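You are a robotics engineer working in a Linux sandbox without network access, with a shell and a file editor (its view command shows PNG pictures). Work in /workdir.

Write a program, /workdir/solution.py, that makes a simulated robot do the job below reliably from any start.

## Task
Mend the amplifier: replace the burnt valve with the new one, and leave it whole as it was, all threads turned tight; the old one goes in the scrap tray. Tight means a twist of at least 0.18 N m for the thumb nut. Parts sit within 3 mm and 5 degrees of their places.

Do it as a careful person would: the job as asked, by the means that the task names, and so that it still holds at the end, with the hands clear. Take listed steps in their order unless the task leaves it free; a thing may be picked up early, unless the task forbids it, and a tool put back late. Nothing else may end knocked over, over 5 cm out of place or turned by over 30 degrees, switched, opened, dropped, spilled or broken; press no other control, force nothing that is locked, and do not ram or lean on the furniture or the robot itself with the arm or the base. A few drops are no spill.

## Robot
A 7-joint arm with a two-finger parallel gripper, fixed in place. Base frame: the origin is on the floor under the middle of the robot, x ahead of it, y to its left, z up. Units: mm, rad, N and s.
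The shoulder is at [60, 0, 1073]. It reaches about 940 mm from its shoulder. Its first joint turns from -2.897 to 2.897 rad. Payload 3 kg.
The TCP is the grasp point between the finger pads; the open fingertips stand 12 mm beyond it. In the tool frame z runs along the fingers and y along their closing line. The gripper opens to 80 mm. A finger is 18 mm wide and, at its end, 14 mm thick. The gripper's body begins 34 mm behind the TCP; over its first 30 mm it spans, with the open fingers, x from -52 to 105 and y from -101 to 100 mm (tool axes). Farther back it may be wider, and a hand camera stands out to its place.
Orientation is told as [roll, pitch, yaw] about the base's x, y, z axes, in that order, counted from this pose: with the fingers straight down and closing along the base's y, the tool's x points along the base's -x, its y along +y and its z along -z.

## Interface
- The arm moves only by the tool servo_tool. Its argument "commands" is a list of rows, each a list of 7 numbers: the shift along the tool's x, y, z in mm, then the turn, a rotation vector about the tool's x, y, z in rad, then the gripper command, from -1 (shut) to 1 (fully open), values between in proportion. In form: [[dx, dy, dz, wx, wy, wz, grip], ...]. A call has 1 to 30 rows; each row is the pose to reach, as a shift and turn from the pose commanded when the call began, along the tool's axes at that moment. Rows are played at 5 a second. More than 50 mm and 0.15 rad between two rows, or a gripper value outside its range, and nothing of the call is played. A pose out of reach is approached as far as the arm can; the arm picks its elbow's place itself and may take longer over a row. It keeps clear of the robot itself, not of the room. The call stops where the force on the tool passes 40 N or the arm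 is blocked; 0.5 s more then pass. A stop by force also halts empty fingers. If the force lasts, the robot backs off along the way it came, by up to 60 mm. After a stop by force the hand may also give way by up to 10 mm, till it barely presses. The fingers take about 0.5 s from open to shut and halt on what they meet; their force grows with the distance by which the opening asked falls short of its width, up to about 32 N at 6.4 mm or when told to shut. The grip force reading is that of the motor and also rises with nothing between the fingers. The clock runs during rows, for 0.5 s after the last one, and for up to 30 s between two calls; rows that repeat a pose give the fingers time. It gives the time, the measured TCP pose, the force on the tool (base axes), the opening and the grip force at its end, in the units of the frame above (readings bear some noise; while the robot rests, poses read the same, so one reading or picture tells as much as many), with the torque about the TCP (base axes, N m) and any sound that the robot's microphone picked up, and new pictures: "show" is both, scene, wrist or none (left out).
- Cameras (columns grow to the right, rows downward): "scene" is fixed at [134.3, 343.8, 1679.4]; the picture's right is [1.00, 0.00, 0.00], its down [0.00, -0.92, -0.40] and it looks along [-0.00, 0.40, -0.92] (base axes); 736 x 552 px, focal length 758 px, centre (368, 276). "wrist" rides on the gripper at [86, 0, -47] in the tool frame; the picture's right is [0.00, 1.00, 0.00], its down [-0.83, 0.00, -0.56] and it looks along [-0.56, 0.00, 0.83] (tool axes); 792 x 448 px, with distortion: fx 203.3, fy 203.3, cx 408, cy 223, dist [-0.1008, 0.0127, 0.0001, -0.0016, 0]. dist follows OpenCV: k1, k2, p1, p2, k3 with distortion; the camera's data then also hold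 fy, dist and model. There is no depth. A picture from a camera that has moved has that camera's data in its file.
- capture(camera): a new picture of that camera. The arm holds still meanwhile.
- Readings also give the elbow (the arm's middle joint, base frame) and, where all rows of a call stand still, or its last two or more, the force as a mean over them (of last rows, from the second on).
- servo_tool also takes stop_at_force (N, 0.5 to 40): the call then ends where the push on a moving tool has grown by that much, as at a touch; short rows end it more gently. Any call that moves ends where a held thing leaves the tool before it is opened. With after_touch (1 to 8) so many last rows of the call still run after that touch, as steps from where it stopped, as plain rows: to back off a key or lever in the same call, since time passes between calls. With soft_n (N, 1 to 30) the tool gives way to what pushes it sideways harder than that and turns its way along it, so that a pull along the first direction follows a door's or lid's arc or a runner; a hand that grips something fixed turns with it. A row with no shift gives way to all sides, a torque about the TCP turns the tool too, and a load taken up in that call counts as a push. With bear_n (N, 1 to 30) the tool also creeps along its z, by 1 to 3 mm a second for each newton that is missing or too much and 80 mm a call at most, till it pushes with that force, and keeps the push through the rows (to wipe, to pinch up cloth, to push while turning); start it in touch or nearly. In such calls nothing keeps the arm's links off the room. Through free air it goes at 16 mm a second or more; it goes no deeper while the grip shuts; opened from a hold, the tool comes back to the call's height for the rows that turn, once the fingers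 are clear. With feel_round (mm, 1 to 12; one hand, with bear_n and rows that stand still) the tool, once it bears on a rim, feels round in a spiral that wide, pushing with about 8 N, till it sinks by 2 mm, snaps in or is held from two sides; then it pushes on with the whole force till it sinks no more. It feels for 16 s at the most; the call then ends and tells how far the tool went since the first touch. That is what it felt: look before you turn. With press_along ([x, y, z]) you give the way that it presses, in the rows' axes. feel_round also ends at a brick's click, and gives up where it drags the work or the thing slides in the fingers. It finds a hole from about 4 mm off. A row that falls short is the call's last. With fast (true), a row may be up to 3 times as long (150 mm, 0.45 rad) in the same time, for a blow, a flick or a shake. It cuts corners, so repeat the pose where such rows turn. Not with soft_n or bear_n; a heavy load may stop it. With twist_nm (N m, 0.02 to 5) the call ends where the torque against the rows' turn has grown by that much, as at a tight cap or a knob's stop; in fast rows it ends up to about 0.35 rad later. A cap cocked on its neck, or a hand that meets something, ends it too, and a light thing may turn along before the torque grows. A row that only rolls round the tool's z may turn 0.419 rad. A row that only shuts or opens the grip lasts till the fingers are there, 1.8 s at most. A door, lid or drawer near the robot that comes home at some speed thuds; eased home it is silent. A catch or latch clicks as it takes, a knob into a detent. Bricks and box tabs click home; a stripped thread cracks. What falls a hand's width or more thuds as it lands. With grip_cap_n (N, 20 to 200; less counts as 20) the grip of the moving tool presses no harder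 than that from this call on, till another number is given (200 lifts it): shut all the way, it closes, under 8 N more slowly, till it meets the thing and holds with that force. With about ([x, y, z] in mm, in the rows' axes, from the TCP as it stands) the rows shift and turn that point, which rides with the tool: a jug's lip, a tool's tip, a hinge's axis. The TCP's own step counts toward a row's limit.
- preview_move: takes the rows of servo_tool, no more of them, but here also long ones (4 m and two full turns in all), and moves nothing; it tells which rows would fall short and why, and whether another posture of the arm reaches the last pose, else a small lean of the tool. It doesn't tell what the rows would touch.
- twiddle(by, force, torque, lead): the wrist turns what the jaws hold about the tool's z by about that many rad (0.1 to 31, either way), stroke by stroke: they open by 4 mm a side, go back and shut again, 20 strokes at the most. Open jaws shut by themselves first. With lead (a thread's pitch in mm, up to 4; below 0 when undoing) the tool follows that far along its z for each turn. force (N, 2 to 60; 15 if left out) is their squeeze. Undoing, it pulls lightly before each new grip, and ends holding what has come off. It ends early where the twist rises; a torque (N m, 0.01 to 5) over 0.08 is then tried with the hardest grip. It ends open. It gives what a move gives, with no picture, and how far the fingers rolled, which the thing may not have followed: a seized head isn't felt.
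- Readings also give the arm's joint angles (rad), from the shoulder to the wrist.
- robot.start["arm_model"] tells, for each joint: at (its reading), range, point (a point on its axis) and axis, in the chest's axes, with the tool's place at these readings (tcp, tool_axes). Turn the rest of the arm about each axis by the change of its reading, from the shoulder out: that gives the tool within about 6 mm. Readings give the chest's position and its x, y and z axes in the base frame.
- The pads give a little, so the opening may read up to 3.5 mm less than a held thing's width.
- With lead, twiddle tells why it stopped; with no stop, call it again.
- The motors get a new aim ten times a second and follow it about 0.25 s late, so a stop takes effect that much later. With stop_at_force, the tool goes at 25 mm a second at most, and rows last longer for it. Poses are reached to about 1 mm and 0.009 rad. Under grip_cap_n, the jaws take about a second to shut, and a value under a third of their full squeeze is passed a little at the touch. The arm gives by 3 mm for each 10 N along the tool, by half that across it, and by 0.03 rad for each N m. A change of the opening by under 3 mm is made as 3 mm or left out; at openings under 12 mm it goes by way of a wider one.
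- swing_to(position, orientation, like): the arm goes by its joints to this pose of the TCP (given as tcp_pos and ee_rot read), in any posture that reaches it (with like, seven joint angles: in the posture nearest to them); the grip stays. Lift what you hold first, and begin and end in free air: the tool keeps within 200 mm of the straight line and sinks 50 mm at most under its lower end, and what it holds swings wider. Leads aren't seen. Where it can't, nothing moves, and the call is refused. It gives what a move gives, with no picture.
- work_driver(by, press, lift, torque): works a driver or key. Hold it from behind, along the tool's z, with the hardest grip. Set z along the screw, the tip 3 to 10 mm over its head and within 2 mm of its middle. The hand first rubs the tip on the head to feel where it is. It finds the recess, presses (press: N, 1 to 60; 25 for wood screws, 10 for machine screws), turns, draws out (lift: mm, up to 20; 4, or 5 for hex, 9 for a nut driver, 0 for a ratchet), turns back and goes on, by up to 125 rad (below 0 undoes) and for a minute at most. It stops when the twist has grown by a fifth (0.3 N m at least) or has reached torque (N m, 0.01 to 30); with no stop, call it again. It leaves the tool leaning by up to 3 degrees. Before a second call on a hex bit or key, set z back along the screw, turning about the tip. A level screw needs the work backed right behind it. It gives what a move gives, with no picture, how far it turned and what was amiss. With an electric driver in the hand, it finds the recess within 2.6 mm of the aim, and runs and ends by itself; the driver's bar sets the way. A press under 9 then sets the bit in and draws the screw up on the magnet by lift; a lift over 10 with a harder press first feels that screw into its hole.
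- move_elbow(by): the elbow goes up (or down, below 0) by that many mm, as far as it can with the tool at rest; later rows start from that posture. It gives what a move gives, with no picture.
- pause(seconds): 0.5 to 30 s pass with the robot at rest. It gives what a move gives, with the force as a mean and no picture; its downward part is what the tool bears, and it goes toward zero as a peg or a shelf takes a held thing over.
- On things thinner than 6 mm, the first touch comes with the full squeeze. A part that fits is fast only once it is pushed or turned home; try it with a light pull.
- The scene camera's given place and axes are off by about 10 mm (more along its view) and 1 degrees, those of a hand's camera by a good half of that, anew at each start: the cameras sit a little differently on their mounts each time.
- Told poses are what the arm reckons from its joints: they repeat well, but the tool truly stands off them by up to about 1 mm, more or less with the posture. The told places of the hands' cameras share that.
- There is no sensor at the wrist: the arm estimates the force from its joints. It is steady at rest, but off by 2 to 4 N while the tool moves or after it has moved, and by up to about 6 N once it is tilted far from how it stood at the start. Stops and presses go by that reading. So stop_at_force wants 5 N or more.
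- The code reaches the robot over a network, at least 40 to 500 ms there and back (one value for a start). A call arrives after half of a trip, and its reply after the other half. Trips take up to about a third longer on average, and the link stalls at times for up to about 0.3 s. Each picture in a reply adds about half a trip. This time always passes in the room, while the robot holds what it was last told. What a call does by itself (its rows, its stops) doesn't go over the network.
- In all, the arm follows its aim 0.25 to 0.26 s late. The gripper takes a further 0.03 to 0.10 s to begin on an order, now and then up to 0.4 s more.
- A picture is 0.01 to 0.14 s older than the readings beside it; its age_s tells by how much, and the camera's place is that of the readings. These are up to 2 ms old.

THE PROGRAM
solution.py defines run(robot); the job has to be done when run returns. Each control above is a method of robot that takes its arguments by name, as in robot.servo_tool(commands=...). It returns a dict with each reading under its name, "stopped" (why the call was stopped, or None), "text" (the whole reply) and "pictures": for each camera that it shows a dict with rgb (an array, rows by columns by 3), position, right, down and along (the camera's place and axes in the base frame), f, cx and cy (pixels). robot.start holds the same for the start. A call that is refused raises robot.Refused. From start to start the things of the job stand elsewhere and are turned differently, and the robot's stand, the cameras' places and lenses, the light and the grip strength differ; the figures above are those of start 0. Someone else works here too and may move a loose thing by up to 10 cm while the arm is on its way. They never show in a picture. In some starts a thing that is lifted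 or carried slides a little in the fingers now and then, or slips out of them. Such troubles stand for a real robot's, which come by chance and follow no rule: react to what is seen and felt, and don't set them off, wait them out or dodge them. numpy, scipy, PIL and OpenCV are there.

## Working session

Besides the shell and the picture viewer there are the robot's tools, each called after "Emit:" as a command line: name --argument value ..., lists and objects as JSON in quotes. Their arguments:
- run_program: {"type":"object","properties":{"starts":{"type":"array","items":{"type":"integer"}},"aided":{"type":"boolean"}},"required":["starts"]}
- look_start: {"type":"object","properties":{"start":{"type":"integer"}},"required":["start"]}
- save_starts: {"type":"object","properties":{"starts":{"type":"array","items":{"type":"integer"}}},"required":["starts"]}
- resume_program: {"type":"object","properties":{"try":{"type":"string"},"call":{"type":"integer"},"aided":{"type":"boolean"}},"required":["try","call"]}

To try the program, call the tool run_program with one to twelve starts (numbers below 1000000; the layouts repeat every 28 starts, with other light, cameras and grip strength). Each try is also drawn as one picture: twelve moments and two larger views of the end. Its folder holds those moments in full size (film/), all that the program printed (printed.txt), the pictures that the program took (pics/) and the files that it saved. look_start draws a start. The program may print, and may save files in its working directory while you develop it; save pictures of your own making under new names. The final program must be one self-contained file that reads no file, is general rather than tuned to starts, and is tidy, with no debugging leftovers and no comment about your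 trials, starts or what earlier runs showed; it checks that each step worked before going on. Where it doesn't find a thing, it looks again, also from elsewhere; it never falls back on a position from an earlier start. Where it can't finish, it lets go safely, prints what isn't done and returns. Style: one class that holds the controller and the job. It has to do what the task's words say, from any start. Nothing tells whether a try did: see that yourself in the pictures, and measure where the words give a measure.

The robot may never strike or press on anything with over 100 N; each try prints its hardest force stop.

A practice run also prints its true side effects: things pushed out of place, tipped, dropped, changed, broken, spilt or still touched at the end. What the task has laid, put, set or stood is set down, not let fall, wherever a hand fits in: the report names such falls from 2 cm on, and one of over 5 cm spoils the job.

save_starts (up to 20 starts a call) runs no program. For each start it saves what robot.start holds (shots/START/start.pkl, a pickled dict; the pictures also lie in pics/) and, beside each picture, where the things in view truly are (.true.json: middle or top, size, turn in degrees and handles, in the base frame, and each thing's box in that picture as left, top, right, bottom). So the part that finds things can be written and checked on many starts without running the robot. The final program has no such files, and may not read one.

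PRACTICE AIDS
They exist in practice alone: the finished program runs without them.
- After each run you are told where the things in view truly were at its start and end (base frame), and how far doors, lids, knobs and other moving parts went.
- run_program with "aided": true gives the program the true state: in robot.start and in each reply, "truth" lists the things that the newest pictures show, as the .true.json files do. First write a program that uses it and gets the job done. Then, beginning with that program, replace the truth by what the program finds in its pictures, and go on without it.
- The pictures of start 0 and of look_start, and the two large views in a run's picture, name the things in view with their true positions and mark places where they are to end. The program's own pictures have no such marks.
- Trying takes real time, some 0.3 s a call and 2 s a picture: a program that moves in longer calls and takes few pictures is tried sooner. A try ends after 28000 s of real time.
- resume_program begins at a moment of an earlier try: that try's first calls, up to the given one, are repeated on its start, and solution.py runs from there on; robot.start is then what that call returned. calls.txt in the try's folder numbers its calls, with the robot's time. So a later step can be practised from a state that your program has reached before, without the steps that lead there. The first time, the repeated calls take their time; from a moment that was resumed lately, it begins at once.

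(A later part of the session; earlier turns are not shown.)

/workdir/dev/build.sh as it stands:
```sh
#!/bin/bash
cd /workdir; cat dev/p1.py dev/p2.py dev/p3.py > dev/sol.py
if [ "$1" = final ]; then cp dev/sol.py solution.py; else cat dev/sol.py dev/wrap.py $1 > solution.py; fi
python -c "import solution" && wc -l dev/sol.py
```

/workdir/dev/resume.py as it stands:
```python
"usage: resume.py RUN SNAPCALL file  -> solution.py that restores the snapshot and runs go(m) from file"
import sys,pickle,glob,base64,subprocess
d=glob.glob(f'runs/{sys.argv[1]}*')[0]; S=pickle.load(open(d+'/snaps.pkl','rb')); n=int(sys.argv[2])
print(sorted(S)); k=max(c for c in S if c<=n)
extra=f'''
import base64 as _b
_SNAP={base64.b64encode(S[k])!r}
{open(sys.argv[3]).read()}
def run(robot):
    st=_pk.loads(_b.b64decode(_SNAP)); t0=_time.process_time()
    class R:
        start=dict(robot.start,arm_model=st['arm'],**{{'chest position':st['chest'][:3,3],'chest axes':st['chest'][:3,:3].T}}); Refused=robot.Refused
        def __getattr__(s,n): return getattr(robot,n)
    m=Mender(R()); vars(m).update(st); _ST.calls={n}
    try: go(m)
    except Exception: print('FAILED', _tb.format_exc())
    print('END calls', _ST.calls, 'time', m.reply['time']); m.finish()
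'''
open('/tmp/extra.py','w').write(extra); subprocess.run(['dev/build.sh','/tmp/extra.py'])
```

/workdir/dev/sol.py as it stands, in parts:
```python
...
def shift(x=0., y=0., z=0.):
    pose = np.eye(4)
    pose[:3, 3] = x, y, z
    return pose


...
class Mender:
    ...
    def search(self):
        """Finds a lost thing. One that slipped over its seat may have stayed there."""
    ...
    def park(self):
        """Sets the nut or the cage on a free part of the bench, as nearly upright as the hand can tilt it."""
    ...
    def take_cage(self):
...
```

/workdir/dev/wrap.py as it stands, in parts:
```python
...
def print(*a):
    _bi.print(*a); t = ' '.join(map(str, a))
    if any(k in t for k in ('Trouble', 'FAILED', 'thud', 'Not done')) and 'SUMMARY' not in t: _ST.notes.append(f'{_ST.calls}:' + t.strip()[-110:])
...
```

Emit:
resume_program --try "043_start67" --call 79 --aided true

```text
start 67: the program ran to its end; ended at 879 s after 243 calls; force stops 0; side effects: none; picture: runs/053_start67/film.png
truly, at the start (base frame, mm): valve cage middle [174.0, 683.0, 844.0], turned -45.0 degrees; rectifier middle [148.0, 709.0, 828.0], turned -45.0 degrees; new valve middle [153.0, 517.0, 755.0], turned -73.0 degrees; thumb nut middle [174.0, 683.0, 898.0], turned -45.0 degrees; burnt valve middle [199.0, 658.0, 833.0], turned -45.0 degrees; scrap top [387.0, 536.0, 744.0], turned -45.0 degrees; valve holder middle [260.0, 458.0, 749.0], turned -45.0 degrees; scrap tray middle [387.0, 536.0, 755.0], turned -45.0 degrees; amplifier chassis middle [198.0, 707.0, 821.0], turned -45.0 degrees
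truly, at the end (base frame, mm): valve cage middle [173.0, 684.0, 844.0], turned -45.0 degrees; rectifier middle [148.0, 709.0, 828.0], turned -45.0 degrees; new valve middle [200.0, 658.0, 833.0], turned -111.0 degrees; thumb nut middle [174.0, 683.0, 898.0], turned -89.0 degrees; burnt valve middle [396.0, 529.0, 759.0], turned -132.0 degrees; scrap top [387.0, 536.0, 744.0], turned -45.0 degrees; amplifier chassis middle [198.0, 707.0, 821.0], turned -45.0 degrees; valve holder middle [260.0, 458.0, 749.0], turned -45.0 degrees; scrap tray middle [387.0, 536.0, 755.0], turned -45.0 degrees; leaflet middle [461.0, 847.0, 873.0], turned -34.0 degrees
 False at [94.8,-147.9,15.9] goal [94.9,-147.8,16.0] F [0.8, 0.3, -0.3]
   162 measure_load new valve share 0.92 moved [0.3,0.0,-0.8] [0.0,-0.3,0.0] w 26.9 err [0.2,0.8,1.3] tilt 92 vs 92.3
162 t500 > fit_valve []
   168 measure_load new valve share 0.99 moved [0.4,0.0,-0.1] [0.0,2.4,0.0] w 26.9 err [0.5,0.3,0.2] tilt 3 vs 2.3
   175 feel True at [37.8,-0.8,114.7] goal [37.9,-0.3,109.3] F [0.9, 2.4, -2.3]
   ! 185 servo_tool None ['heard: snap'] [200.4, 656.8, 849.5] 26.9
   185 push_valve True [37.4,-0.5,108.5] F [-2.4, -0.7, 13.7]
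   186 let_go tool [37.4,-0.7,108.4]
187 t536 > take_cage []
187 t536 > locate ['cage']
   194 spot cage [-84.5,-114.3,-0.5] err [0.5,0.6,0.5] tilt 0 vs 0.0
   198 confirm cage share 0.90 err [0.5,0.8,0.7] tilt 0 vs 0.0
   203 feel False at [-84.3,-114.5,76.9] goal [-84.4,-114.1,76.7] F [-0.6, 0.6, -0.7]
   205 measure_load cage share 0.84 moved [0.7,0.0,-0.4] [0.0,-0.3,0.0] w 54.1 err [-0.6,0.2,1.1] tilt 0 vs 0.3
207 t568 > fit_cage []
   208 measure_load cage share 0.87 moved [-0.1,0.0,-0.0] [0.0,0.1,0.0] w 54.1 err [-0.6,0.4,0.7] tilt 0 vs 0.3
   211 measure_load cage share 0.88 moved [0.4,0.0,-0.1] [0.0,0.0,0.0] w 54.1 err [0.0,0.9,1.3] tilt 0 vs 0.2
   216 feel False at [-1.8,0.3,155.7] goal [-1.5,-0.3,155.2] F [0.6, 0.8, -1.8]
   223 feel True at [-1.2,-0.4,135.1] goal [-1.5,-0.3,131.2] F [-0.1, 0.2, -0.5]
   223 settle_cage True [-1.2,-0.4,135.1] goal [-1.5,-0.3,135.2]
   224 let_go tool [-2.6,-0.1,135.2]
225 t598 > take_nut []
225 t598 > locate ['nut']
   232 spot nut [-4.6,-135.7,-0.1] err [-0.2,0.6,0.9] tilt 0 vs 0.0
   237 confirm nut share 1.00 err [-0.3,0.7,0.8] tilt 0 vs 0.0
   242 feel False at [-4.5,-135.7,16.9] goal [-4.7,-135.6,16.8] F [-1.3, 0.0, -0.6]
244 t631 > fit_nut []
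   248 measure_load nut share 0.50 moved [2.5,0.0,-1.8] [0.0,-1.9,0.0] w 25.2 err [1.6,-1.2,3.2] tilt 0 vs 1.6
   254 feel True at [-2.1,1.8,180.0] goal [-1.5,1.1,165.3] F [-1.6, 0.4, -0.3]
   259 feel True at [-0.4,-0.1,172.2] goal [-0.5,0.4,165.3] F [-1.6, 1.0, -0.9]
   260 twiddle [-0.4,0.1,171.1] ('', 12.497) w 39.8
   263 twiddle [-0.7,0.0,167.0] ('', 12.497) w 40.1
   269 twiddle [-0.3,0.2,167.6] ('', 12.497) w 40.1
   ! 272 twiddle the twist at the wrist rose to the torque asked for [] [173.9, 683.6, 909.5] 39.8
   272 twiddle [-0.3,-0.2,168.5] ('the twist at the wrist rose to the torque asked for', 0.733) w 39.8
272 t827 > tighten_nut []
   297 stroke mean 0.027 max 0.085
   320 stroke mean 0.294 max 0.413
END calls 322 time 878.9
```

```bash
cd /workdir; head -50 runs/053_start67/printed.txt | cut -c1-200; grep -h "measure_load nut" runs/0[34]*/printed.txt runs/05*/printed.txt | cut -c1-140
```

```text
79 t327 > search []
87 t342 > take_cage []
   91 confirm cage share 0.91 err [0.2,0.4,1.0] tilt 12 vs 12.4
   96 feel False at [-0.2,-8.4,149.6] goal [-0.1,-8.2,149.3] F [-0.5, 1.2, -1.3]
   98 measure_load cage share 0.87 moved [0.2,0.0,-0.2] [0.0,-0.4,0.0] w 54.1 err [0.2,0.2,1.1] tilt 12 vs 12.2
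100 t362 > park []
   104 feel False at [-84.5,-115.2,88.4] goal [-85.0,-114.8,89.1] F [-1.6, 1.0, -1.1]
   106 feel True at [-85.0,-114.9,77.0] goal [-85.0,-114.8,65.1] F [-1.8, 0.8, 0.2]
   107 let_go tool [-85.0,-114.8,77.0]
108 t380 > pull_valve []
108 t380 > survey []
   115 spot cage [-84.5,-114.3,-0.3] err [0.5,0.6,0.7] tilt 0 vs 0.0
   115 spot tray [255.9,47.3,0.1] err [1.0,1.9,1.1] tilt None vs 0.0
   115 spot holder [219.9,-98.1,-0.2] err [0.1,1.3,0.8] tilt 0 vs 0.0
   115 spot new valve [121.1,-89.9,16.7] err [-0.1,1.7,1.1] tilt 92 vs 92.0
   115 spot nut [-4.2,-135.1,-0.1] err [0.2,1.2,0.9] tilt 0 vs 0.0
   127 feel False at [36.9,-1.0,112.5] goal [36.7,0.1,112.1] F [0.7, 0.7, -1.1]
   132 measure_load burnt valve share 0.97 moved [-0.2,0.0,-0.3] [0.0,-0.2,0.0] w 26.9 err [0.9,0.0,0.5] tilt 1 vs 0.2
   ! 133 servo_tool None ['heard: pop'] [200.5, 658.2, 878.4] 26.9
134 t432 > scrap_valve []
   135 measure_load burnt valve share 0.94 moved [-0.2,0.0,-0.3] [0.0,-0.1,0.0] w 26.9 err [0.2,-0.0,0.5] tilt 1 vs 0.3
   141 confirm tray share 0.74 err [0.2,0.6,1.4] tilt None vs 0.0
   142 feel False at [285.8,47.0,33.4] goal [285.7,47.2,33.5] F [-0.2, 0.0, -0.1]
   144 feel True at [286.0,47.5,19.2] goal [285.7,47.2,9.5] F [-0.8, -0.6, 0.4]
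   145 let_go tool [285.3,46.6,19.4]
   147 confirm tray share 0.75 err [0.2,0.4,1.5] tilt None vs 0.0
147 t454 > take_valve []
147 t454 > locate ['new valve']
   152 spot new valve [121.1,-90.4,16.7] err [-0.1,1.3,1.1] tilt 92 vs 92.0
   152 spot cage [-85.8,-114.8,-0.3] err [-0.8,0.1,0.7] tilt 0 vs 0.0
   152 spot tray None
   152 spot holder [220.2,-98.2,-0.4] err [0.3,1.2,0.6] tilt 0 vs 0.0
   152 spot new valve [121.0,-90.5,16.7] err [-0.2,1.1,1.1] tilt 92 vs 92.0
   152 spot nut [-5.1,-135.5,-0.1] err [-0.6,0.8,0.9] tilt 0 vs 0.0
   156 confirm new valve share 0.76 err [-0.3,1.2,1.2] tilt 92 vs 92.0
   159 feel False at [94.8,-147.9,15.9] goal [94.9,-147.8,16.0] F [0.8, 0.3, -0.3]
   162 measure_load new valve share 0.92 moved [0.3,0.0,-0.8] [0.0,-0.3,0.0] w 26.9 err [0.2,0.8,1.3] tilt 92 vs 92.3
162 t500 > fit_valve []
   168 measure_load new valve share 0.99 moved [0.4,0.0,-0.1] [0.0,2.4,0.0] w 26.9 err [0.5,0.3,0.2] tilt 3 vs 2.3
   175 feel True at [37.8,-0.8,114.7] goal [37.9,-0.3,109.3] F [0.9, 2.4, -2.3]
   ! 185 servo_tool None ['heard: snap'] [200.4, 656.8, 849.5] 26.9
   185 push_valve True [37.4,-0.5,108.5] F [-2.4, -0.7, 13.7]
   186 let_go tool [37.4,-0.7,108.4]
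187 t536 > take_cage []
187 t536 > locate ['cage']
   194 spot cage [-84.5,-114.3,-0.5] err [0.5,0.6,0.5] tilt 0 vs 0.0
   198 confirm cage share 0.90 err [0.5,0.8,0.7] tilt 0 vs 0.0
   203 feel False at [-84.3,-114.5,76.9] goal [-84.4,-114.1,76.7] F [-0.6, 0.6, -0.7]
   205 measure_load cage share 0.84 moved [0.7,0.0,-0.4] [0.0,-0.3,0.0] w 54.1 err [-0.6,0.2,1.1] tilt 0 vs 0.3
207 t568 > fit_cage []
   64 measure_load nut share 0.85 moved [0.2,0.0,0.5] [0.0,-2.2,0.0] w 25.0 err [0.3,-1.1,-2.0] tilt 179 vs 177.8
   94 measure_load nut share 0.68 moved [1.8,0.0,-1.4] [0.0,1.3,0.0] w 25.2 err [0.1,-0.7,-0.3] tilt 90 vs 91.1
   120 measure_load nut share 0.57 moved [0.4,0.0,-1.5] [0.0,-2.4,0.0] w 25.4 err [0.6,-0.6,-1.7] tilt 0 vs 2.4
   230 measure_load nut share 0.51 moved [-0.2,0.0,0.2] [0.0,-0.9,0.0] w 24.8 err [0.5,-0.6,-2.5] tilt 1 vs 0.9
   269 measure_load nut share 0.76 moved [-1.4,0.0,0.4] [0.0,-1.5,0.0] w 25.2 err [-0.4,-1.2,-3.6] tilt 0 vs 1.8
   256 measure_load nut share 0.57 moved [0.2,0.0,-2.0] [0.0,-0.8,0.0] w 24.7 err [-0.1,-1.0,-0.9] tilt 0 vs 0.8
   236 measure_load nut share 0.51 moved [-0.1,0.0,-0.2] [0.0,-1.1,0.0] w 24.6 err [-0.7,0.4,-0.7] tilt 0 vs 1.1
   256 measure_load nut share 0.68 moved [1.3,0.0,-0.6] [0.0,-0.6,0.0] w 24.8 err [1.4,-1.1,-1.3] tilt 0 vs 0.5
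   221 measure_load nut share 0.58 moved [2.6,0.0,-1.0] [0.0,0.2,0.0] w 24.9 err [2.0,-1.3,-2.1] tilt 0 vs 0.5
   256 measure_load nut share 0.56 moved [2.4,0.0,-0.5] [0.0,-0.8,0.0] w 24.6 err [1.4,-0.6,-0.4] tilt 0 vs 0.9
   231 measure_load nut share 0.63 moved [0.5,0.0,-0.1] [0.0,-0.5,0.0] w 24.8 err [0.9,-0.1,-0.7] tilt 0 vs 1.0
   239 measure_load nut share 0.87 moved [-0.3,0.0,0.1] [0.0,-0.8,0.0] w 25.0 err [0.4,0.1,-0.4] tilt 0 vs 1.1
   212 measure_load nut share 0.52 moved [1.2,0.0,-0.4] [0.0,-1.1,0.0] w 24.4 err [1.6,-1.4,1.1] tilt 0 vs 1.1
   212 measure_load nut share 0.66 moved [0.4,0.0,-0.5] [0.0,-0.4,0.0] w 24.4 err [0.2,-0.1,0.7] tilt 0 vs 0.8
   321 measure_load nut share 0.82 moved [-0.5,0.0,0.2] [0.0,0.5,0.0] w 24.7 err [0.4,0.5,0.6] tilt 1 vs 0.5
   259 measure_load nut share 0.50 moved [1.3,0.0,-1.8] [0.0,-2.2,0.0] w 25.4 err [0.7,-0.2,2.1] tilt 0 vs 2.6
   244 measure_load nut share 0.50 moved [-0.0,0.0,0.2] [0.0,-0.8,0.0] w 25.0 err [-0.2,0.2,0.0] tilt 0 vs 0.9
   211 measure_load nut share 0.81 moved [0.4,0.0,-0.3] [0.0,-0.8,0.0] w 24.7 err [0.1,0.6,-0.4] tilt 0 vs 0.5
   241 measure_load nut share 0.80 moved [1.2,0.0,-0.9] [0.0,0.0,0.0] w 24.8 err [1.3,-0.4,0.1] tilt 0 vs 0.0
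   234 measure_load nut share 0.67 moved [1.6,0.0,-1.6] [0.0,-0.2,0.0] w 25.3 err [1.4,0.1,1.4] tilt 0 vs 0.5
   229 measure_load nut share 0.86 moved [-0.2,0.0,-0.4] [0.0,0.6,0.0] w 25.0 err [-0.1,0.4,-0.0] tilt 0 vs 0.8
   219 measure_load nut share 0.77 moved [0.4,0.0,-0.3] [0.0,1.0,0.0] w 24.9 err [-0.3,0.2,0.8] tilt 1 vs 1.1
   248 measure_load nut share 0.50 moved [2.5,0.0,-1.8] [0.0,-1.9,0.0] w 25.2 err [1.6,-1.2,3.2] tilt 0 vs 1.6
```

View /workdir/runs/053_start67/fits.png

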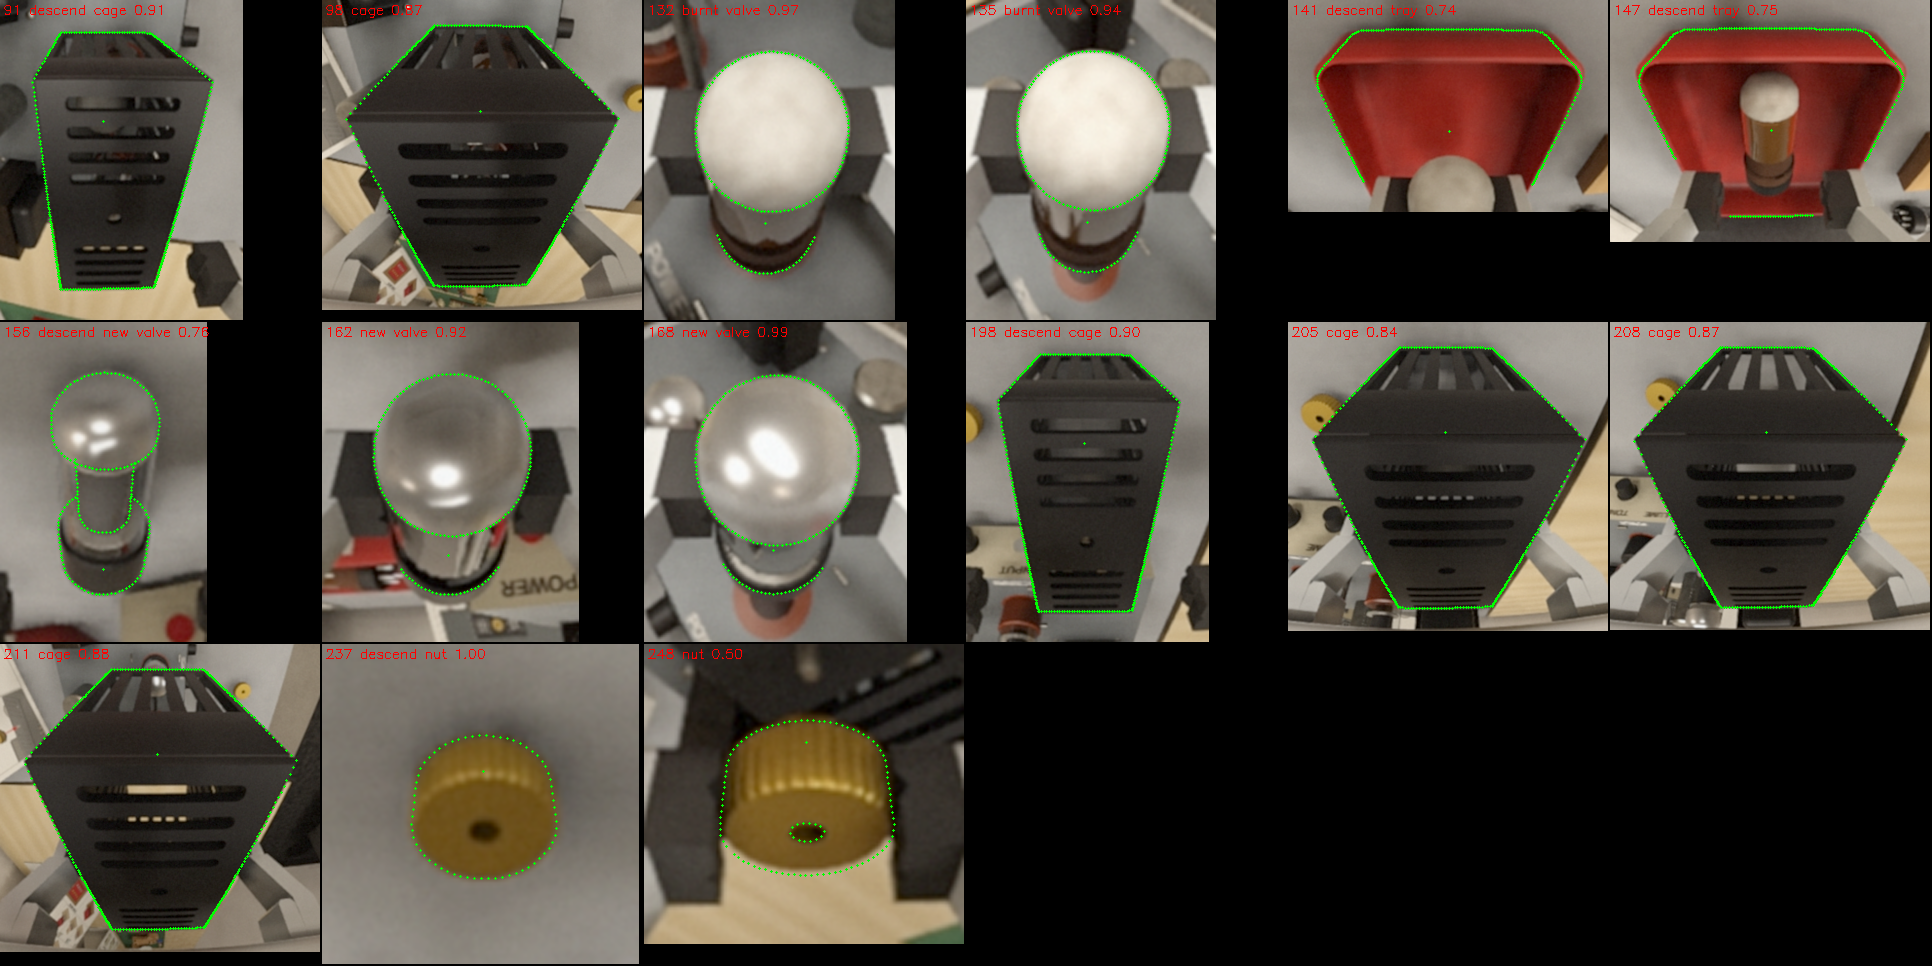

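```bash
cd /workdir; cat > /tmp/go.py <<'E'
def go(m):
    m.held=None; m.opening=60.; m.where['cage']=shift(); m.lost.add('cage'); m.mounted.discard('cage')
    m.search(); print(m.where['cage'].round(2), m.mounted, m.lost)
    m.take_cage(); m.park()
E
python dev/resume.py 043_start66 72 /tmp/go.py | tail -1
```

```text
[0, 22, 50, 61, 72, 80, 103, 118, 134, 157, 177, 195, 207, 228]
```

Emit:
resume_program --try "050_start66" --call 85 --aided true

```text
start 66: the program ran to its end; ended at 369 s after 30 calls; force stops 0; side effects: none; picture: runs/054_start66/film.png
truly, at the start (base frame, mm): valve cage middle [245.0, 612.0, 844.0], turned -45.0 degrees; rectifier middle [219.0, 638.0, 828.0], turned -45.0 degrees; new valve middle [284.0, 337.0, 755.0], turned -127.0 degrees; thumb nut middle [245.0, 612.0, 898.0], turned -45.0 degrees; burnt valve middle [270.0, 587.0, 833.0], turned -45.0 degrees; scrap top [458.0, 465.0, 744.0], turned -45.0 degrees; valve holder middle [331.0, 387.0, 749.0], turned -45.0 degrees; scrap tray middle [458.0, 465.0, 755.0], turned -45.0 degrees
truly, at the end (base frame, mm): valve cage middle [89.0, 578.0, 786.0], turned -45.0 degrees; rectifier middle [219.0, 638.0, 828.0], turned -45.0 degrees; new valve middle [284.0, 337.0, 755.0], turned -127.0 degrees; thumb nut middle [216.0, 449.0, 748.0], turned -88.0 degrees; burnt valve middle [270.0, 587.0, 833.0], turned -45.0 degrees; scrap top [458.0, 465.0, 744.0], turned -45.0 degrees; amplifier chassis middle [269.0, 637.0, 821.0], turned -45.0 degrees; valve holder middle [331.0, 387.0, 749.0], turned -45.0 degrees; scrap tray middle [458.0, 465.0, 755.0], turned -45.0 degrees
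72 t323 > search []
[[ 0.98  0.1  -0.19  5.03]
 [-0.13  0.98 -0.15  3.64]
 [ 0.17  0.17  0.97 72.83]
 [ 0.    0.    0.    1.  ]] {'burnt valve', 'cage'} set()
80 t336 > take_cage []
   86 confirm cage share 0.88 err [0.3,0.8,-0.6] tilt 14 vs 14.2
   91 feel False at [-9.9,-8.1,147.5] goal [-9.9,-8.4,147.7] F [-0.2, 0.9, 0.3]
   93 measure_load cage share 0.88 moved [1.2,0.0,-0.6] [0.0,-0.4,0.0] w 54.0 err [0.4,0.3,0.2] tilt 14 vs 14.1
95 t355 > park []
   98 feel False at [-86.6,-135.0,88.7] goal [-86.1,-135.0,88.3] F [-1.1, 0.5, -2.0]
   100 feel True at [-86.2,-134.9,76.8] goal [-86.1,-135.0,64.3] F [-0.5, 0.4, 0.2]
   101 let_go tool [-86.0,-135.0,76.5]
END calls 102 time 368.7
```

```bash
cd /workdir; dev/build.sh
```

```text
1517 dev/sol.py
```

Emit:
run_program --starts '[56,16,73,74,75,77,78,79]' --aided true

```text
start 56: the program ran to its end; ended at 885 s after 329 calls; force stops 0; side effects: none; picture: runs/055_start56/film.png
truly, at the start (base frame, mm): valve cage middle [40.0, 706.0, 844.0], turned 0.0 degrees; rectifier middle [4.0, 706.0, 828.0], turned 0.0 degrees; new valve middle [121.0, 600.0, 755.0], turned -27.0 degrees; thumb nut middle [40.0, 706.0, 898.0], turned 0.0 degrees; burnt valve middle [76.0, 706.0, 833.0], turned 0.0 degrees; scrap top [295.0, 753.0, 744.0], turned 0.0 degrees
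truly, at the end (base frame, mm): valve cage middle [39.0, 706.0, 844.0], turned 0.0 degrees; rectifier middle [4.0, 706.0, 828.0], turned 0.0 degrees; new valve middle [76.0, 706.0, 833.0], turned -88.0 degrees; thumb nut middle [40.0, 706.0, 898.0], turned 148.0 degrees; burnt valve middle [287.0, 756.0, 759.0], turned -87.0 degrees; scrap top [295.0, 753.0, 744.0], turned 0.0 degrees; amplifier chassis middle [40.0, 740.0, 821.0], turned 0.0 degrees; leaflet middle [177.0, 962.0, 873.0], turned -2.0 degrees; valve holder middle [260.0, 608.0, 749.0], turned 0.0 degrees; scrap tray middle [295.0, 753.0, 755.0], turned 0.0 degrees
                                                                                                                                                                                                                                                                                                                                                                                                                                                                                                                                                                                                                                                                                                                                                                                                                                                                                                                                                                                                                                                                                                                                                                                                                                                                                                                                                                                                                                                                                                                                                                                                                                                                                                                                                                                                                              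                                                                                                                                                                                                                                                                                                                                                                                                                                                                                                                                                     
SUMMARY ['4:Trouble: it found no way there; nothing moved.', '8:Trouble: it found no way there; nothing moved.', '121:Trouble: it found no way there; nothing moved.'] fitted ['cage', 'new valve', 'nut'] True

start 16: the program ran to its end; ended at 897 s after 348 calls; force stops 0; side effects: none; picture: runs/055_start16/film.png
truly, at the start (base frame, mm): valve cage middle [90.0, 656.0, 844.0], turned 0.0 degrees; rectifier middle [54.0, 656.0, 828.0], turned 0.0 degrees; new valve middle [149.0, 535.0, 755.0], turned -15.0 degrees; thumb nut middle [90.0, 656.0, 898.0], turned 0.0 degrees; burnt valve middle [126.0, 656.0, 833.0], turned 0.0 degrees; scrap top [345.0, 703.0, 744.0], turned 0.0 degrees
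truly, at the end (base frame, mm): valve cage middle [90.0, 656.0, 844.0], turned 0.0 degrees; rectifier middle [54.0, 656.0, 828.0], turned 0.0 degrees; new valve middle [126.0, 656.0, 833.0], turned -105.0 degrees; thumb nut middle [90.0, 656.0, 898.0], turned 149.0 degrees; burnt valve middle [336.0, 705.0, 759.0], turned -87.0 degrees; scrap top [345.0, 703.0, 744.0], turned 0.0 degrees; amplifier chassis middle [90.0, 690.0, 821.0], turned 0.0 degrees; valve holder middle [310.0, 558.0, 749.0], turned 0.0 degrees; scrap tray middle [345.0, 703.0, 755.0], turned 0.0 degrees; leaflet middle [243.0, 991.0, 873.0], turned 9.0 degrees
                                                                                                                                                                                                                                                                                                                                                                                                                                                                                                                                                                                                                                                                                                                                                                                                                                                                                                                                                                                                                                                                                                                                                                                                                                                                                                                                                                                                                                                                                                                                                                                                                                                                                                                                                                                                                            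                                                                                                                                                                                                                                                                                                                                                                                                                                                                                                                                                                                                                                                               
SUMMARY ['113:Trouble: it found no way there; nothing moved.'] fitted ['cage', 'new valve', 'nut'] True

start 73: the program ran to its end; ended at 971 s after 308 calls; force stops 0; side effects: none; picture: runs/055_start73/film.png
truly, at the start (base frame, mm): valve cage middle [310.0, -556.0, 844.0], turned 180.0 degrees; rectifier middle [346.0, -556.0, 828.0], turned -180.0 degrees; new valve middle [89.0, -559.0, 755.0], turned 133.0 degrees; thumb nut middle [310.0, -556.0, 898.0], turned -180.0 degrees; burnt valve middle [274.0, -556.0, 833.0], turned -180.0 degrees; scrap top [232.0, -432.0, 744.0], turned -2.0 degrees
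truly, at the end (base frame, mm): valve cage middle [311.0, -556.0, 844.0], turned 180.0 degrees; rectifier middle [346.0, -556.0, 828.0], turned 180.0 degrees; new valve middle [274.0, -556.0, 833.0], turned 149.0 degrees; thumb nut middle [310.0, -556.0, 898.0], turned -32.0 degrees; burnt valve middle [217.0, -440.0, 759.0], turned -159.0 degrees; scrap top [232.0, -432.0, 744.0], turned -2.0 degrees; amplifier chassis middle [310.0, -590.0, 821.0], turned 180.0 degrees; scrap tray middle [232.0, -432.0, 755.0], turned -2.0 degrees; valve holder middle [90.0, -458.0, 749.0], turned 180.0 degrees; leaflet middle [184.0, -877.0, 873.0], turned 173.0 degrees
                                                                                                                                                                                                                                                                                                                                                                                                                                                                                                                                                                                                                                                                                                                                                                                                                                                                                                                                                                                                                                                                                                                                                                                                                                                                                                                                                                                                                                                                                                                                                                                                                                                                                                                                                                                                   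                                                                                                                                                                                                                                                                                                                                                                                                                                                                                                                                                                                                                                                                                                                                            
SUMMARY [] fitted ['cage', 'new valve', 'nut'] True

start 74: the program ran to its end; ended at 839 s after 283 calls; force stops 0; side effects: none; picture: runs/055_start74/film.png
truly, at the start (base frame, mm): valve cage middle [606.0, 260.0, 844.0], turned -90.0 degrees; rectifier middle [606.0, 296.0, 828.0], turned -90.0 degrees; new valve middle [420.0, 11.0, 755.0], turned 65.0 degrees; thumb nut middle [606.0, 260.0, 898.0], turned -90.0 degrees; burnt valve middle [606.0, 224.0, 833.0], turned -90.0 degrees; scrap top [653.0, 5.0, 744.0], turned -90.0 degrees; valve holder middle [508.0, 40.0, 749.0], turned -90.0 degrees; scrap tray middle [653.0, 5.0, 755.0], turned -90.0 degrees
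truly, at the end (base frame, mm): valve cage middle [606.0, 260.0, 844.0], turned -90.0 degrees; rectifier middle [606.0, 296.0, 828.0], turned -90.0 degrees; new valve middle [606.0, 224.0, 833.0], turned -122.0 degrees; thumb nut middle [606.0, 260.0, 898.0], turned 48.0 degrees; burnt valve middle [651.0, 17.0, 759.0], turned 157.0 degrees; scrap top [653.0, 5.0, 744.0], turned -90.0 degrees; amplifier chassis middle [640.0, 260.0, 821.0], turned -90.0 degrees; leaflet middle [863.0, 213.0, 873.0], turned -92.0 degrees; valve holder middle [508.0, 40.0, 749.0], turned -90.0 degrees; scrap tray middle [653.0, 5.0, 755.0], turned -90.0 degrees
                                                                                                                                                                                                                                                                                                                                                                                                                                                                                                                                                                                                                                                                                                                                                                                                                                                                                                                                                                                                                                                                                                                                                                                                                                                                                                                                                                                                                                                                                                                                                                                                                                                                                                                                                                                                                 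                                                                                                                                                                                                                                                                                                                                                                                                                                                                                                                                                                                                                                                                                                                              
SUMMARY [] fitted ['cage', 'new valve', 'nut'] True

start 75: the program ran to its end; ended at 750 s after 297 calls; force stops 0; side effects: none; picture: runs/055_start75/film.png
truly, at the start (base frame, mm): valve cage middle [139.0, 648.0, 844.0], turned -45.0 degrees; rectifier middle [113.0, 673.0, 828.0], turned -45.0 degrees; new valve middle [302.0, 329.0, 755.0], turned 164.0 degrees; thumb nut middle [139.0, 648.0, 898.0], turned -45.0 degrees; burnt valve middle [164.0, 622.0, 833.0], turned -45.0 degrees; scrap top [352.0, 501.0, 744.0], turned -45.0 degrees
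truly, at the end (base frame, mm): valve cage middle [138.0, 648.0, 844.0], turned -45.0 degrees; rectifier middle [113.0, 673.0, 828.0], turned -45.0 degrees; new valve middle [164.0, 623.0, 833.0], turned -126.0 degrees; thumb nut middle [139.0, 648.0, 898.0], turned 70.0 degrees; burnt valve middle [360.0, 495.0, 759.0], turned -135.0 degrees; scrap top [352.0, 501.0, 744.0], turned -45.0 degrees; amplifier chassis middle [163.0, 672.0, 821.0], turned -45.0 degrees; scrap tray middle [352.0, 501.0, 755.0], turned -45.0 degrees; valve holder middle [269.0, 372.0, 749.0], turned -19.0 degrees; leaflet middle [474.0, 827.0, 873.0], turned -44.0 degrees
                                                                                                                                                                                                                                                                                                                                                                                                                                                                                                                                                                                                                                                                                                                                                                                                                                                                                                                                                                                                                                                                                                                                                                                                                                                                                                                                                                                                                                                                                                                                                                                                                                                                                                                                                                                                          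                                                                                                                                                                                                                                                                                                                                                                                                                                                                                                                                                                                                                                                                                                                                     
SUMMARY [] fitted ['cage', 'new valve', 'nut'] True

start 77: the program ran to its end; ended at 855 s after 313 calls; force stops 0; side effects: none; picture: runs/055_start77/film.png
truly, at the start (base frame, mm): valve cage middle [315.0, 683.0, 844.0], turned -45.0 degrees; rectifier middle [290.0, 709.0, 828.0], turned -45.0 degrees; new valve middle [418.0, 333.0, 755.0], turned -128.0 degrees; thumb nut middle [315.0, 683.0, 898.0], turned -45.0 degrees; burnt valve middle [341.0, 658.0, 833.0], turned -45.0 degrees; scrap top [529.0, 536.0, 744.0], turned -45.0 degrees; valve holder middle [411.0, 419.0, 749.0], turned -33.0 degrees
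truly, at the end (base frame, mm): valve cage middle [315.0, 683.0, 844.0], turned -45.0 degrees; rectifier middle [289.0, 707.0, 828.0], turned -45.0 degrees; new valve middle [340.0, 657.0, 833.0], turned -82.0 degrees; thumb nut middle [315.0, 682.0, 898.0], turned -89.0 degrees; burnt valve middle [517.0, 537.0, 759.0], turned -132.0 degrees; scrap top [529.0, 536.0, 744.0], turned -45.0 degrees; amplifier chassis middle [339.0, 707.0, 821.0], turned -45.0 degrees; scrap tray middle [529.0, 536.0, 755.0], turned -45.0 degrees; leaflet middle [635.0, 767.0, 873.0], turned -33.0 degrees; valve holder middle [411.0, 419.0, 749.0], turned -33.0 degrees
                                                                                                                                                                                                                                                                                                                                                                                                                                                                                                                                                                                                                                                                                                                                                                                                                                                                                                                                                                                                                                                                                                                                                                                                                                                                                                                                                                                                                                                                                                                                                                                                                                                                                                                                                                                                          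                                                                                                                                                                                                                                                                                                                                                                                                                                                                                                                                                                                                                                                                                                                                     
SUMMARY [] fitted ['cage', 'new valve', 'nut'] True

start 78: the program ran to its end; ended at 872 s after 303 calls; force stops 0; side effects: none; picture: runs/055_start78/film.png
truly, at the start (base frame, mm): valve cage middle [506.0, 260.0, 844.0], turned -90.0 degrees; rectifier middle [506.0, 296.0, 828.0], turned -90.0 degrees; new valve middle [356.0, 12.0, 755.0], turned 113.0 degrees; thumb nut middle [506.0, 260.0, 898.0], turned -90.0 degrees; burnt valve middle [506.0, 224.0, 833.0], turned -90.0 degrees; scrap top [553.0, 5.0, 744.0], turned -90.0 degrees; machine head middle [379.0, -227.0, 764.0], turned -98.0 degrees; machine head middle [379.0, -300.0, 764.0], turned -85.0 degrees; valve holder middle [421.0, -30.0, 749.0], turned -118.0 degrees; machine head middle [379.0, -365.0, 764.0], turned -94.0 degrees; scrap tray middle [553.0, 5.0, 755.0], turned -90.0 degrees; machine head middle [379.0, -437.0, 764.0], turned -81.0 degrees
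truly, at the end (base frame, mm): valve cage middle [506.0, 260.0, 844.0], turned -90.0 degrees; rectifier middle [506.0, 296.0, 828.0], turned -90.0 degrees; new valve middle [506.0, 223.0, 833.0], turned -69.0 degrees; thumb nut middle [506.0, 260.0, 898.0], turned -156.0 degrees; burnt valve middle [554.0, -6.0, 759.0], turned -177.0 degrees; scrap top [553.0, 5.0, 744.0], turned -90.0 degrees; amplifier chassis middle [540.0, 260.0, 821.0], turned -90.0 degrees; scrap tray middle [553.0, 5.0, 755.0], turned -90.0 degrees; leaflet middle [801.0, 106.0, 873.0], turned -96.0 degrees; valve holder middle [421.0, -30.0, 749.0], turned -118.0 degrees
                                                                                                                                                                                                                                                                                                                                                                                                                                                                                                                                                                                                                                                                                                                                                                                                                                                                                                                                                                                                                                                                                                                                                                                                                                                                                                                                                                                                                                                                                                                                                                                                                                                                                                                                                                                                             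                                                                                                                                                                                                                                                                                                                                                                                                                                                                                                                                                                                                                                                                                                                                  
SUMMARY [] fitted ['cage', 'new valve', 'nut'] True

start 79: the program ran to its end; ended at 1089 s after 361 calls; force stops 0; side effects: none; picture: runs/055_start79/film.png
truly, at the start (base frame, mm): valve cage middle [556.0, 410.0, 844.0], turned -90.0 degrees; rectifier middle [556.0, 446.0, 828.0], turned -90.0 degrees; new valve middle [580.0, 108.0, 755.0], turned 158.0 degrees; thumb nut middle [556.0, 410.0, 898.0], turned -90.0 degrees; burnt valve middle [556.0, 374.0, 833.0], turned -90.0 degrees; scrap top [675.0, 90.0, 744.0], turned -95.0 degrees
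truly, at the end (base frame, mm): valve cage middle [555.0, 411.0, 844.0], turned -90.0 degrees; rectifier middle [556.0, 446.0, 828.0], turned -90.0 degrees; new valve middle [556.0, 374.0, 833.0], turned -171.0 degrees; thumb nut middle [556.0, 410.0, 898.0], turned 29.0 degrees; burnt valve middle [657.0, 91.0, 759.0], turned 175.0 degrees; scrap top [675.0, 90.0, 744.0], turned -95.0 degrees; amplifier chassis middle [590.0, 410.0, 821.0], turned -90.0 degrees; valve holder middle [533.0, 137.0, 749.0], turned -95.0 degrees; leaflet middle [907.0, 261.0, 873.0], turned -95.0 degrees; scrap tray middle [675.0, 90.0, 755.0], turned -95.0 degrees
                                                                                                                                                                                                                                                                                                                                                                                                                                                                                                                                                                                                                                                                                                                                                                                                                                                                                                                                                                                                                                                                                                                                                                                                                                                                                                                                                                                                                                                                                                                                                                                                                                                                                                                                                                                                              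                                                                                                                                                                                                                                                                                                                                                                                                                                                                                                                                                                                                           
SUMMARY ['156:Trouble: the new valve slipped out of the fingers.', '181:Trouble: the valve has shifted too far in the fingers.'] fitted ['cage', 'new valve', 'nut'] True
```

```bash
cd /workdir; head -40 runs/055_start56/printed.txt | cut -c1-160; echo ...; grep -n -B8 -A25 "no way" runs/055_start56/printed.txt | tail -42 | cut -c1-160; echo; echo 16; grep -n -B8 -A22 "no way" runs/055_start16/printed.txt | cut -c1-160
```

```text
0 t0 > find_amplifier []
   refused swing_to it found no way there; nothing moved
Trouble: it found no way there; nothing moved.
4 t3 > recover []
5 t10 > find_amplifier []
   refused swing_to it found no way there; nothing moved
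Trouble: it found no way there; nothing moved.
8 t14 > find_amplifier []
   34 spot tray [256.6,47.4,0.3] err [0.5,1.3,-0.9] tilt None vs 0.0
   34 spot holder [219.9,-98.4,0.3] err [-1.1,0.5,-0.9] tilt 0 vs 0.0
   34 spot new valve [98.3,-63.7,16.7] err [-1.3,1.3,-1.0] tilt 92 vs 92.0
   34 calibrate True share 0.35 err [-1.0,0.8,-1.2] tilt 0 vs 0.0 mount [2.0,-0.6,-1.2]
34 t67 > plan_side []
34 t67 > unscrew_nut []
   37 confirm nut share 0.94 err [-1.3,0.3,-1.0] tilt 0 vs 0.0
   41 feel False at [-0.6,-0.5,166.4] goal [-0.2,-0.6,167.2] F [-0.7, -0.8, 2.3]
   47 feel True at [-0.3,-0.7,163.2] goal [-0.9,-1.0,155.3] F [0.4, 0.2, 1.9]
   47 correct bias [0.0,0.0,1.2]
   49 twiddle [1.2,-0.8,168.1] ('', 10.507) w 40.3
   49 correct bias [1.2,-0.8,1.2]
   55 twiddle [-0.4,0.0,168.8] ('', 10.507) w 39.4
   55 correct bias [1.0,-0.8,1.2]
   59 twiddle [0.2,-0.1,171.1] ('', 10.507) w 39.4
   59 correct bias [1.1,-0.9,1.2]
   ! 62 twiddle it has come off its thread and is still held [] [40.4, 705.4, 917.2] 25.4
   62 twiddle [0.3,-0.6,177.2] ('it has come off its thread and is still held', 6.632) w 25.4
63 t280 > park []
   68 feel False at [-44.3,-135.1,28.4] goal [-45.0,-135.0,29.0] F [-0.5, -0.2, 0.1]
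   70 feel True at [-44.9,-134.9,17.5] goal [-45.0,-135.0,5.0] F [0.7, -0.9, 2.0]
   71 let_go tool [-44.9,-134.9,17.4]
72 t302 > take_cage []
   77 confirm cage share 0.93 err [0.3,-0.5,-0.0] tilt 0 vs 0.0
   80 feel False at [-0.1,-1.2,135.4] goal [0.2,-0.4,135.0] F [-0.7, -0.3, 0.2]
   83 measure_load cage share 0.80 moved [0.4,0.0,-0.3] [0.0,-0.3,0.0] w 53.9 err [0.5,-0.1,0.2] tilt 0 vs 0.3
85 t320 > park []
   90 feel False at [-105.5,-114.9,89.4] goal [-105.0,-114.3,89.4] F [0.1, 0.9, -0.4]
   92 feel True at [-105.0,-114.1,77.5] goal [-105.0,-114.3,65.4] F [0.2, 0.3, 2.0]
   93 let_go tool [-105.0,-114.1,77.6]
94 t339 > pull_valve []
94 t339 > survey []
...
46-   109 feel False at [35.8,0.0,111.8] goal [36.6,-0.3,112.2] F [0.7, -3.2, -0.3]
47-   115 measure_load burnt valve share 0.98 moved [0.2,0.0,0.1] [0.0,-0.2,0.0] w 26.9 err [0.5,-0.5,-0.1] tilt 0 vs 0.3
48-   ! 116 servo_tool None ['heard: pop'] [76.0, 705.8, 876.7] 26.9
49-117 t381 > scrap_valve []
50-   118 measure_load burnt valve share 0.91 moved [0.0,0.0,-0.0] [0.0,0.0,0.0] w 26.9 err [0.4,-0.8,0.3] tilt 0 vs 0.4
51:   refused swing_to it found no way there; nothing moved
52:Trouble: it found no way there; nothing moved.
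53-121 t386 > recover []
54-122 t388 > survey []
55-   126 spot cage [-105.4,-114.0,-0.6] err [-0.3,-0.0,-0.6] tilt 0 vs 0.0
56-   126 spot tray [256.6,47.2,0.3] err [1.6,0.3,0.3] tilt None vs 0.0
57-   126 spot holder [220.1,-98.3,0.2] err [0.2,-0.3,0.2] tilt 0 vs 0.0
58-   126 spot new valve [98.0,-63.5,16.7] err [0.1,0.3,0.1] tilt 92 vs 92.0
59-   126 spot nut [-45.0,-134.7,-0.1] err [0.1,0.3,-0.1] tilt 0 vs 0.0
60-126 t393 > scrap_valve []
61-   127 measure_load burnt valve share 0.80 moved [-0.3,0.0,-0.7] [0.0,0.0,0.0] w 26.9 err [0.3,-0.5,1.2] tilt 83 vs 82.7
62-   130 confirm tray share 0.79 err [1.0,-0.9,0.7] tilt None vs 0.0
63-   131 feel False at [265.7,47.0,33.8] goal [265.8,47.2,33.5] F [0.8, -0.7, 0.7]
64-   133 feel True at [266.2,47.2,19.3] goal [265.8,47.2,9.5] F [-0.7, -1.1, 1.7]
65-   134 let_go tool [266.2,47.2,19.3]
66-   MOVED burnt valve 134 [287. 761. 759.] -> 135 [287. 757. 759.] -87.0 92
67-   136 confirm tray share 0.69 err [0.9,-0.9,1.0] tilt None vs 0.0
68-136 t426 > take_valve []
69-136 t426 > locate ['new valve']
70-   142 spot new valve [99.6,-64.4,16.8] err [-1.5,0.9,0.2] tilt 92 vs 92.0
71-   142 spot cage [-105.8,-114.4,-0.1] err [-0.7,-0.4,-0.1] tilt 0 vs 0.0
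72-   142 spot tray [256.9,48.4,-0.3] err [1.9,1.4,-0.3] tilt None vs 0.0
73-   142 spot holder [220.5,-98.4,-0.3] err [0.6,-0.4,-0.3] tilt 0 vs 0.0
74-   142 spot new valve [99.9,-64.0,16.8] err [-1.4,1.3,0.2] tilt 92 vs 92.0
75-   142 spot nut [-45.5,-134.9,-0.1] err [-0.4,0.1,-0.1] tilt 0 vs 0.0
76-   146 confirm new valve share 0.49 err [-1.4,0.8,0.1] tilt 92 vs 92.0
77-   151 feel False at [76.4,-112.9,17.8] goal [75.7,-112.9,17.8] F [-0.2, -0.1, -0.1]
--
122-   273 twiddle [0.5,-0.5,165.8] ('', 12.497) w 39.0
123-   ! 276 twiddle the twist at the wrist rose to the torque asked for [] [39.8, 706.0, 908.1] 39.7
124-   276 twiddle [-0.3,0.0,168.1] ('the twist at the wrist rose to the torque asked for', 3.299) w 39.7
125-276 t838 > tighten_nut []
126-   302 stroke mean 0.032 max 0.065
127-   327 stroke mean 0.243 max 0.360
128-END calls 329 time 884.9 cpu 125 side -42 [1.31,0.8,0.03,1.78,1.91,1.17,0.53]
129-                                                                                                                                                            
130:SUMMARY ['4:Trouble: it found no way there; nothing moved.', '8:Trouble: it found no way there; nothing moved.', '121:Trouble: it found no way there; nothin

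16
36-   92 spot holder [220.0,-98.5,-0.0] err [1.4,-0.2,1.3] tilt 0 vs 0.0
37-   92 spot new valve [31.4,-157.7,16.7] err [1.1,-0.1,1.4] tilt 92 vs 92.0
38-   92 spot nut [-44.8,-135.6,-0.1] err [0.7,0.7,1.2] tilt 0 vs 0.0
39-   101 feel False at [35.8,-0.1,111.3] goal [36.5,0.1,112.2] F [2.2, -2.6, -2.0]
40-   107 measure_load burnt valve share 0.95 moved [0.2,0.0,-0.2] [0.0,-0.1,0.0] w 26.9 err [2.3,0.5,1.2] tilt 1 vs 0.3
41-   ! 108 servo_tool None ['heard: pop'] [128.0, 657.0, 877.7] 26.9
42-109 t371 > scrap_valve []
43-   110 measure_load burnt valve share 0.91 moved [0.7,0.0,-0.1] [0.0,0.1,0.0] w 26.9 err [1.5,-0.5,1.7] tilt 1 vs 0.3
44:   refused swing_to it found no way there; nothing moved
45:Trouble: it found no way there; nothing moved.
46-113 t376 > recover []
47-114 t378 > survey []
48-   120 spot cage [-104.9,-114.1,-0.4] err [0.5,0.2,0.9] tilt 0 vs 0.0
49-   120 spot tray [255.9,46.9,-0.0] err [2.3,0.2,1.3] tilt None vs 0.0
50-   120 spot holder [219.8,-98.4,-0.1] err [1.2,-0.1,1.2] tilt 0 vs 0.0
51-   120 spot new valve [31.1,-158.2,16.8] err [0.1,-0.1,1.5] tilt 92 vs 92.0
52-   120 spot nut [-45.0,-135.6,-0.1] err [0.4,0.6,1.2] tilt 0 vs 0.0
53-120 t384 > scrap_valve []
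54-   121 measure_load burnt valve share 0.96 moved [-1.3,0.0,-0.6] [0.0,0.2,0.0] w 26.9 err [0.9,-0.7,1.8] tilt 82 vs 82.0
55-   123 confirm tray share 0.79 err [2.7,-0.5,2.5] tilt None vs 0.0
56-   124 feel False at [265.7,46.6,32.9] goal [265.1,46.9,33.1] F [1.1, 0.2, 0.4]
57-   128 feel True at [265.4,46.9,18.7] goal [265.1,46.9,9.1] F [2.0, -1.6, 0.9]
58-   129 let_go tool [265.2,46.8,18.5]
59-   131 confirm tray share 0.78 err [2.5,-0.2,2.9] tilt None vs 0.0
60-131 t419 > take_valve []
61-131 t419 > locate ['new valve']
62-   137 spot new valve [31.2,-157.9,16.7] err [1.1,-0.4,1.4] tilt 92 vs 92.0
63-   137 spot cage [-104.8,-114.1,-0.6] err [0.6,0.2,0.7] tilt 0 vs 0.0
64-   137 spot tray [257.9,47.6,-0.5] err [4.3,1.0,0.8] tilt None vs 0.0
65-   137 spot holder [220.2,-98.0,-0.4] err [1.7,0.3,0.9] tilt 0 vs 0.0
66-   137 spot new valve [31.2,-157.9,16.7] err [1.0,-0.3,1.4] tilt 92 vs 92.0
67-   137 spot nut [-43.4,-129.3,3.5] err [1.0,2.3,3.2] tilt 0 vs 37.2
--
118-   295 twiddle [-0.1,-0.1,166.9] ('', 12.497) w 38.9
119-   ! 300 twiddle the twist at the wrist rose to the torque asked for [] [91.4, 657.1, 909.2] 38.9
120-   300 twiddle [0.0,0.8,167.9] ('the twist at the wrist rose to the torque asked for', 1.082) w 38.9
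121-300 t854 > tighten_nut []
122-   324 stroke mean 0.034 max 0.073
123-   346 stroke mean 0.224 max 0.375
124-END calls 348 time 897.2 cpu 124 side -42 [1.2,0.73,0.02,1.92,1.83,1.26,0.48]
125-                                                                                                                                                            
126:SUMMARY ['113:Trouble: it found no way there; nothing moved.'] fitted ['cage', 'new valve', 'nut'] True
```

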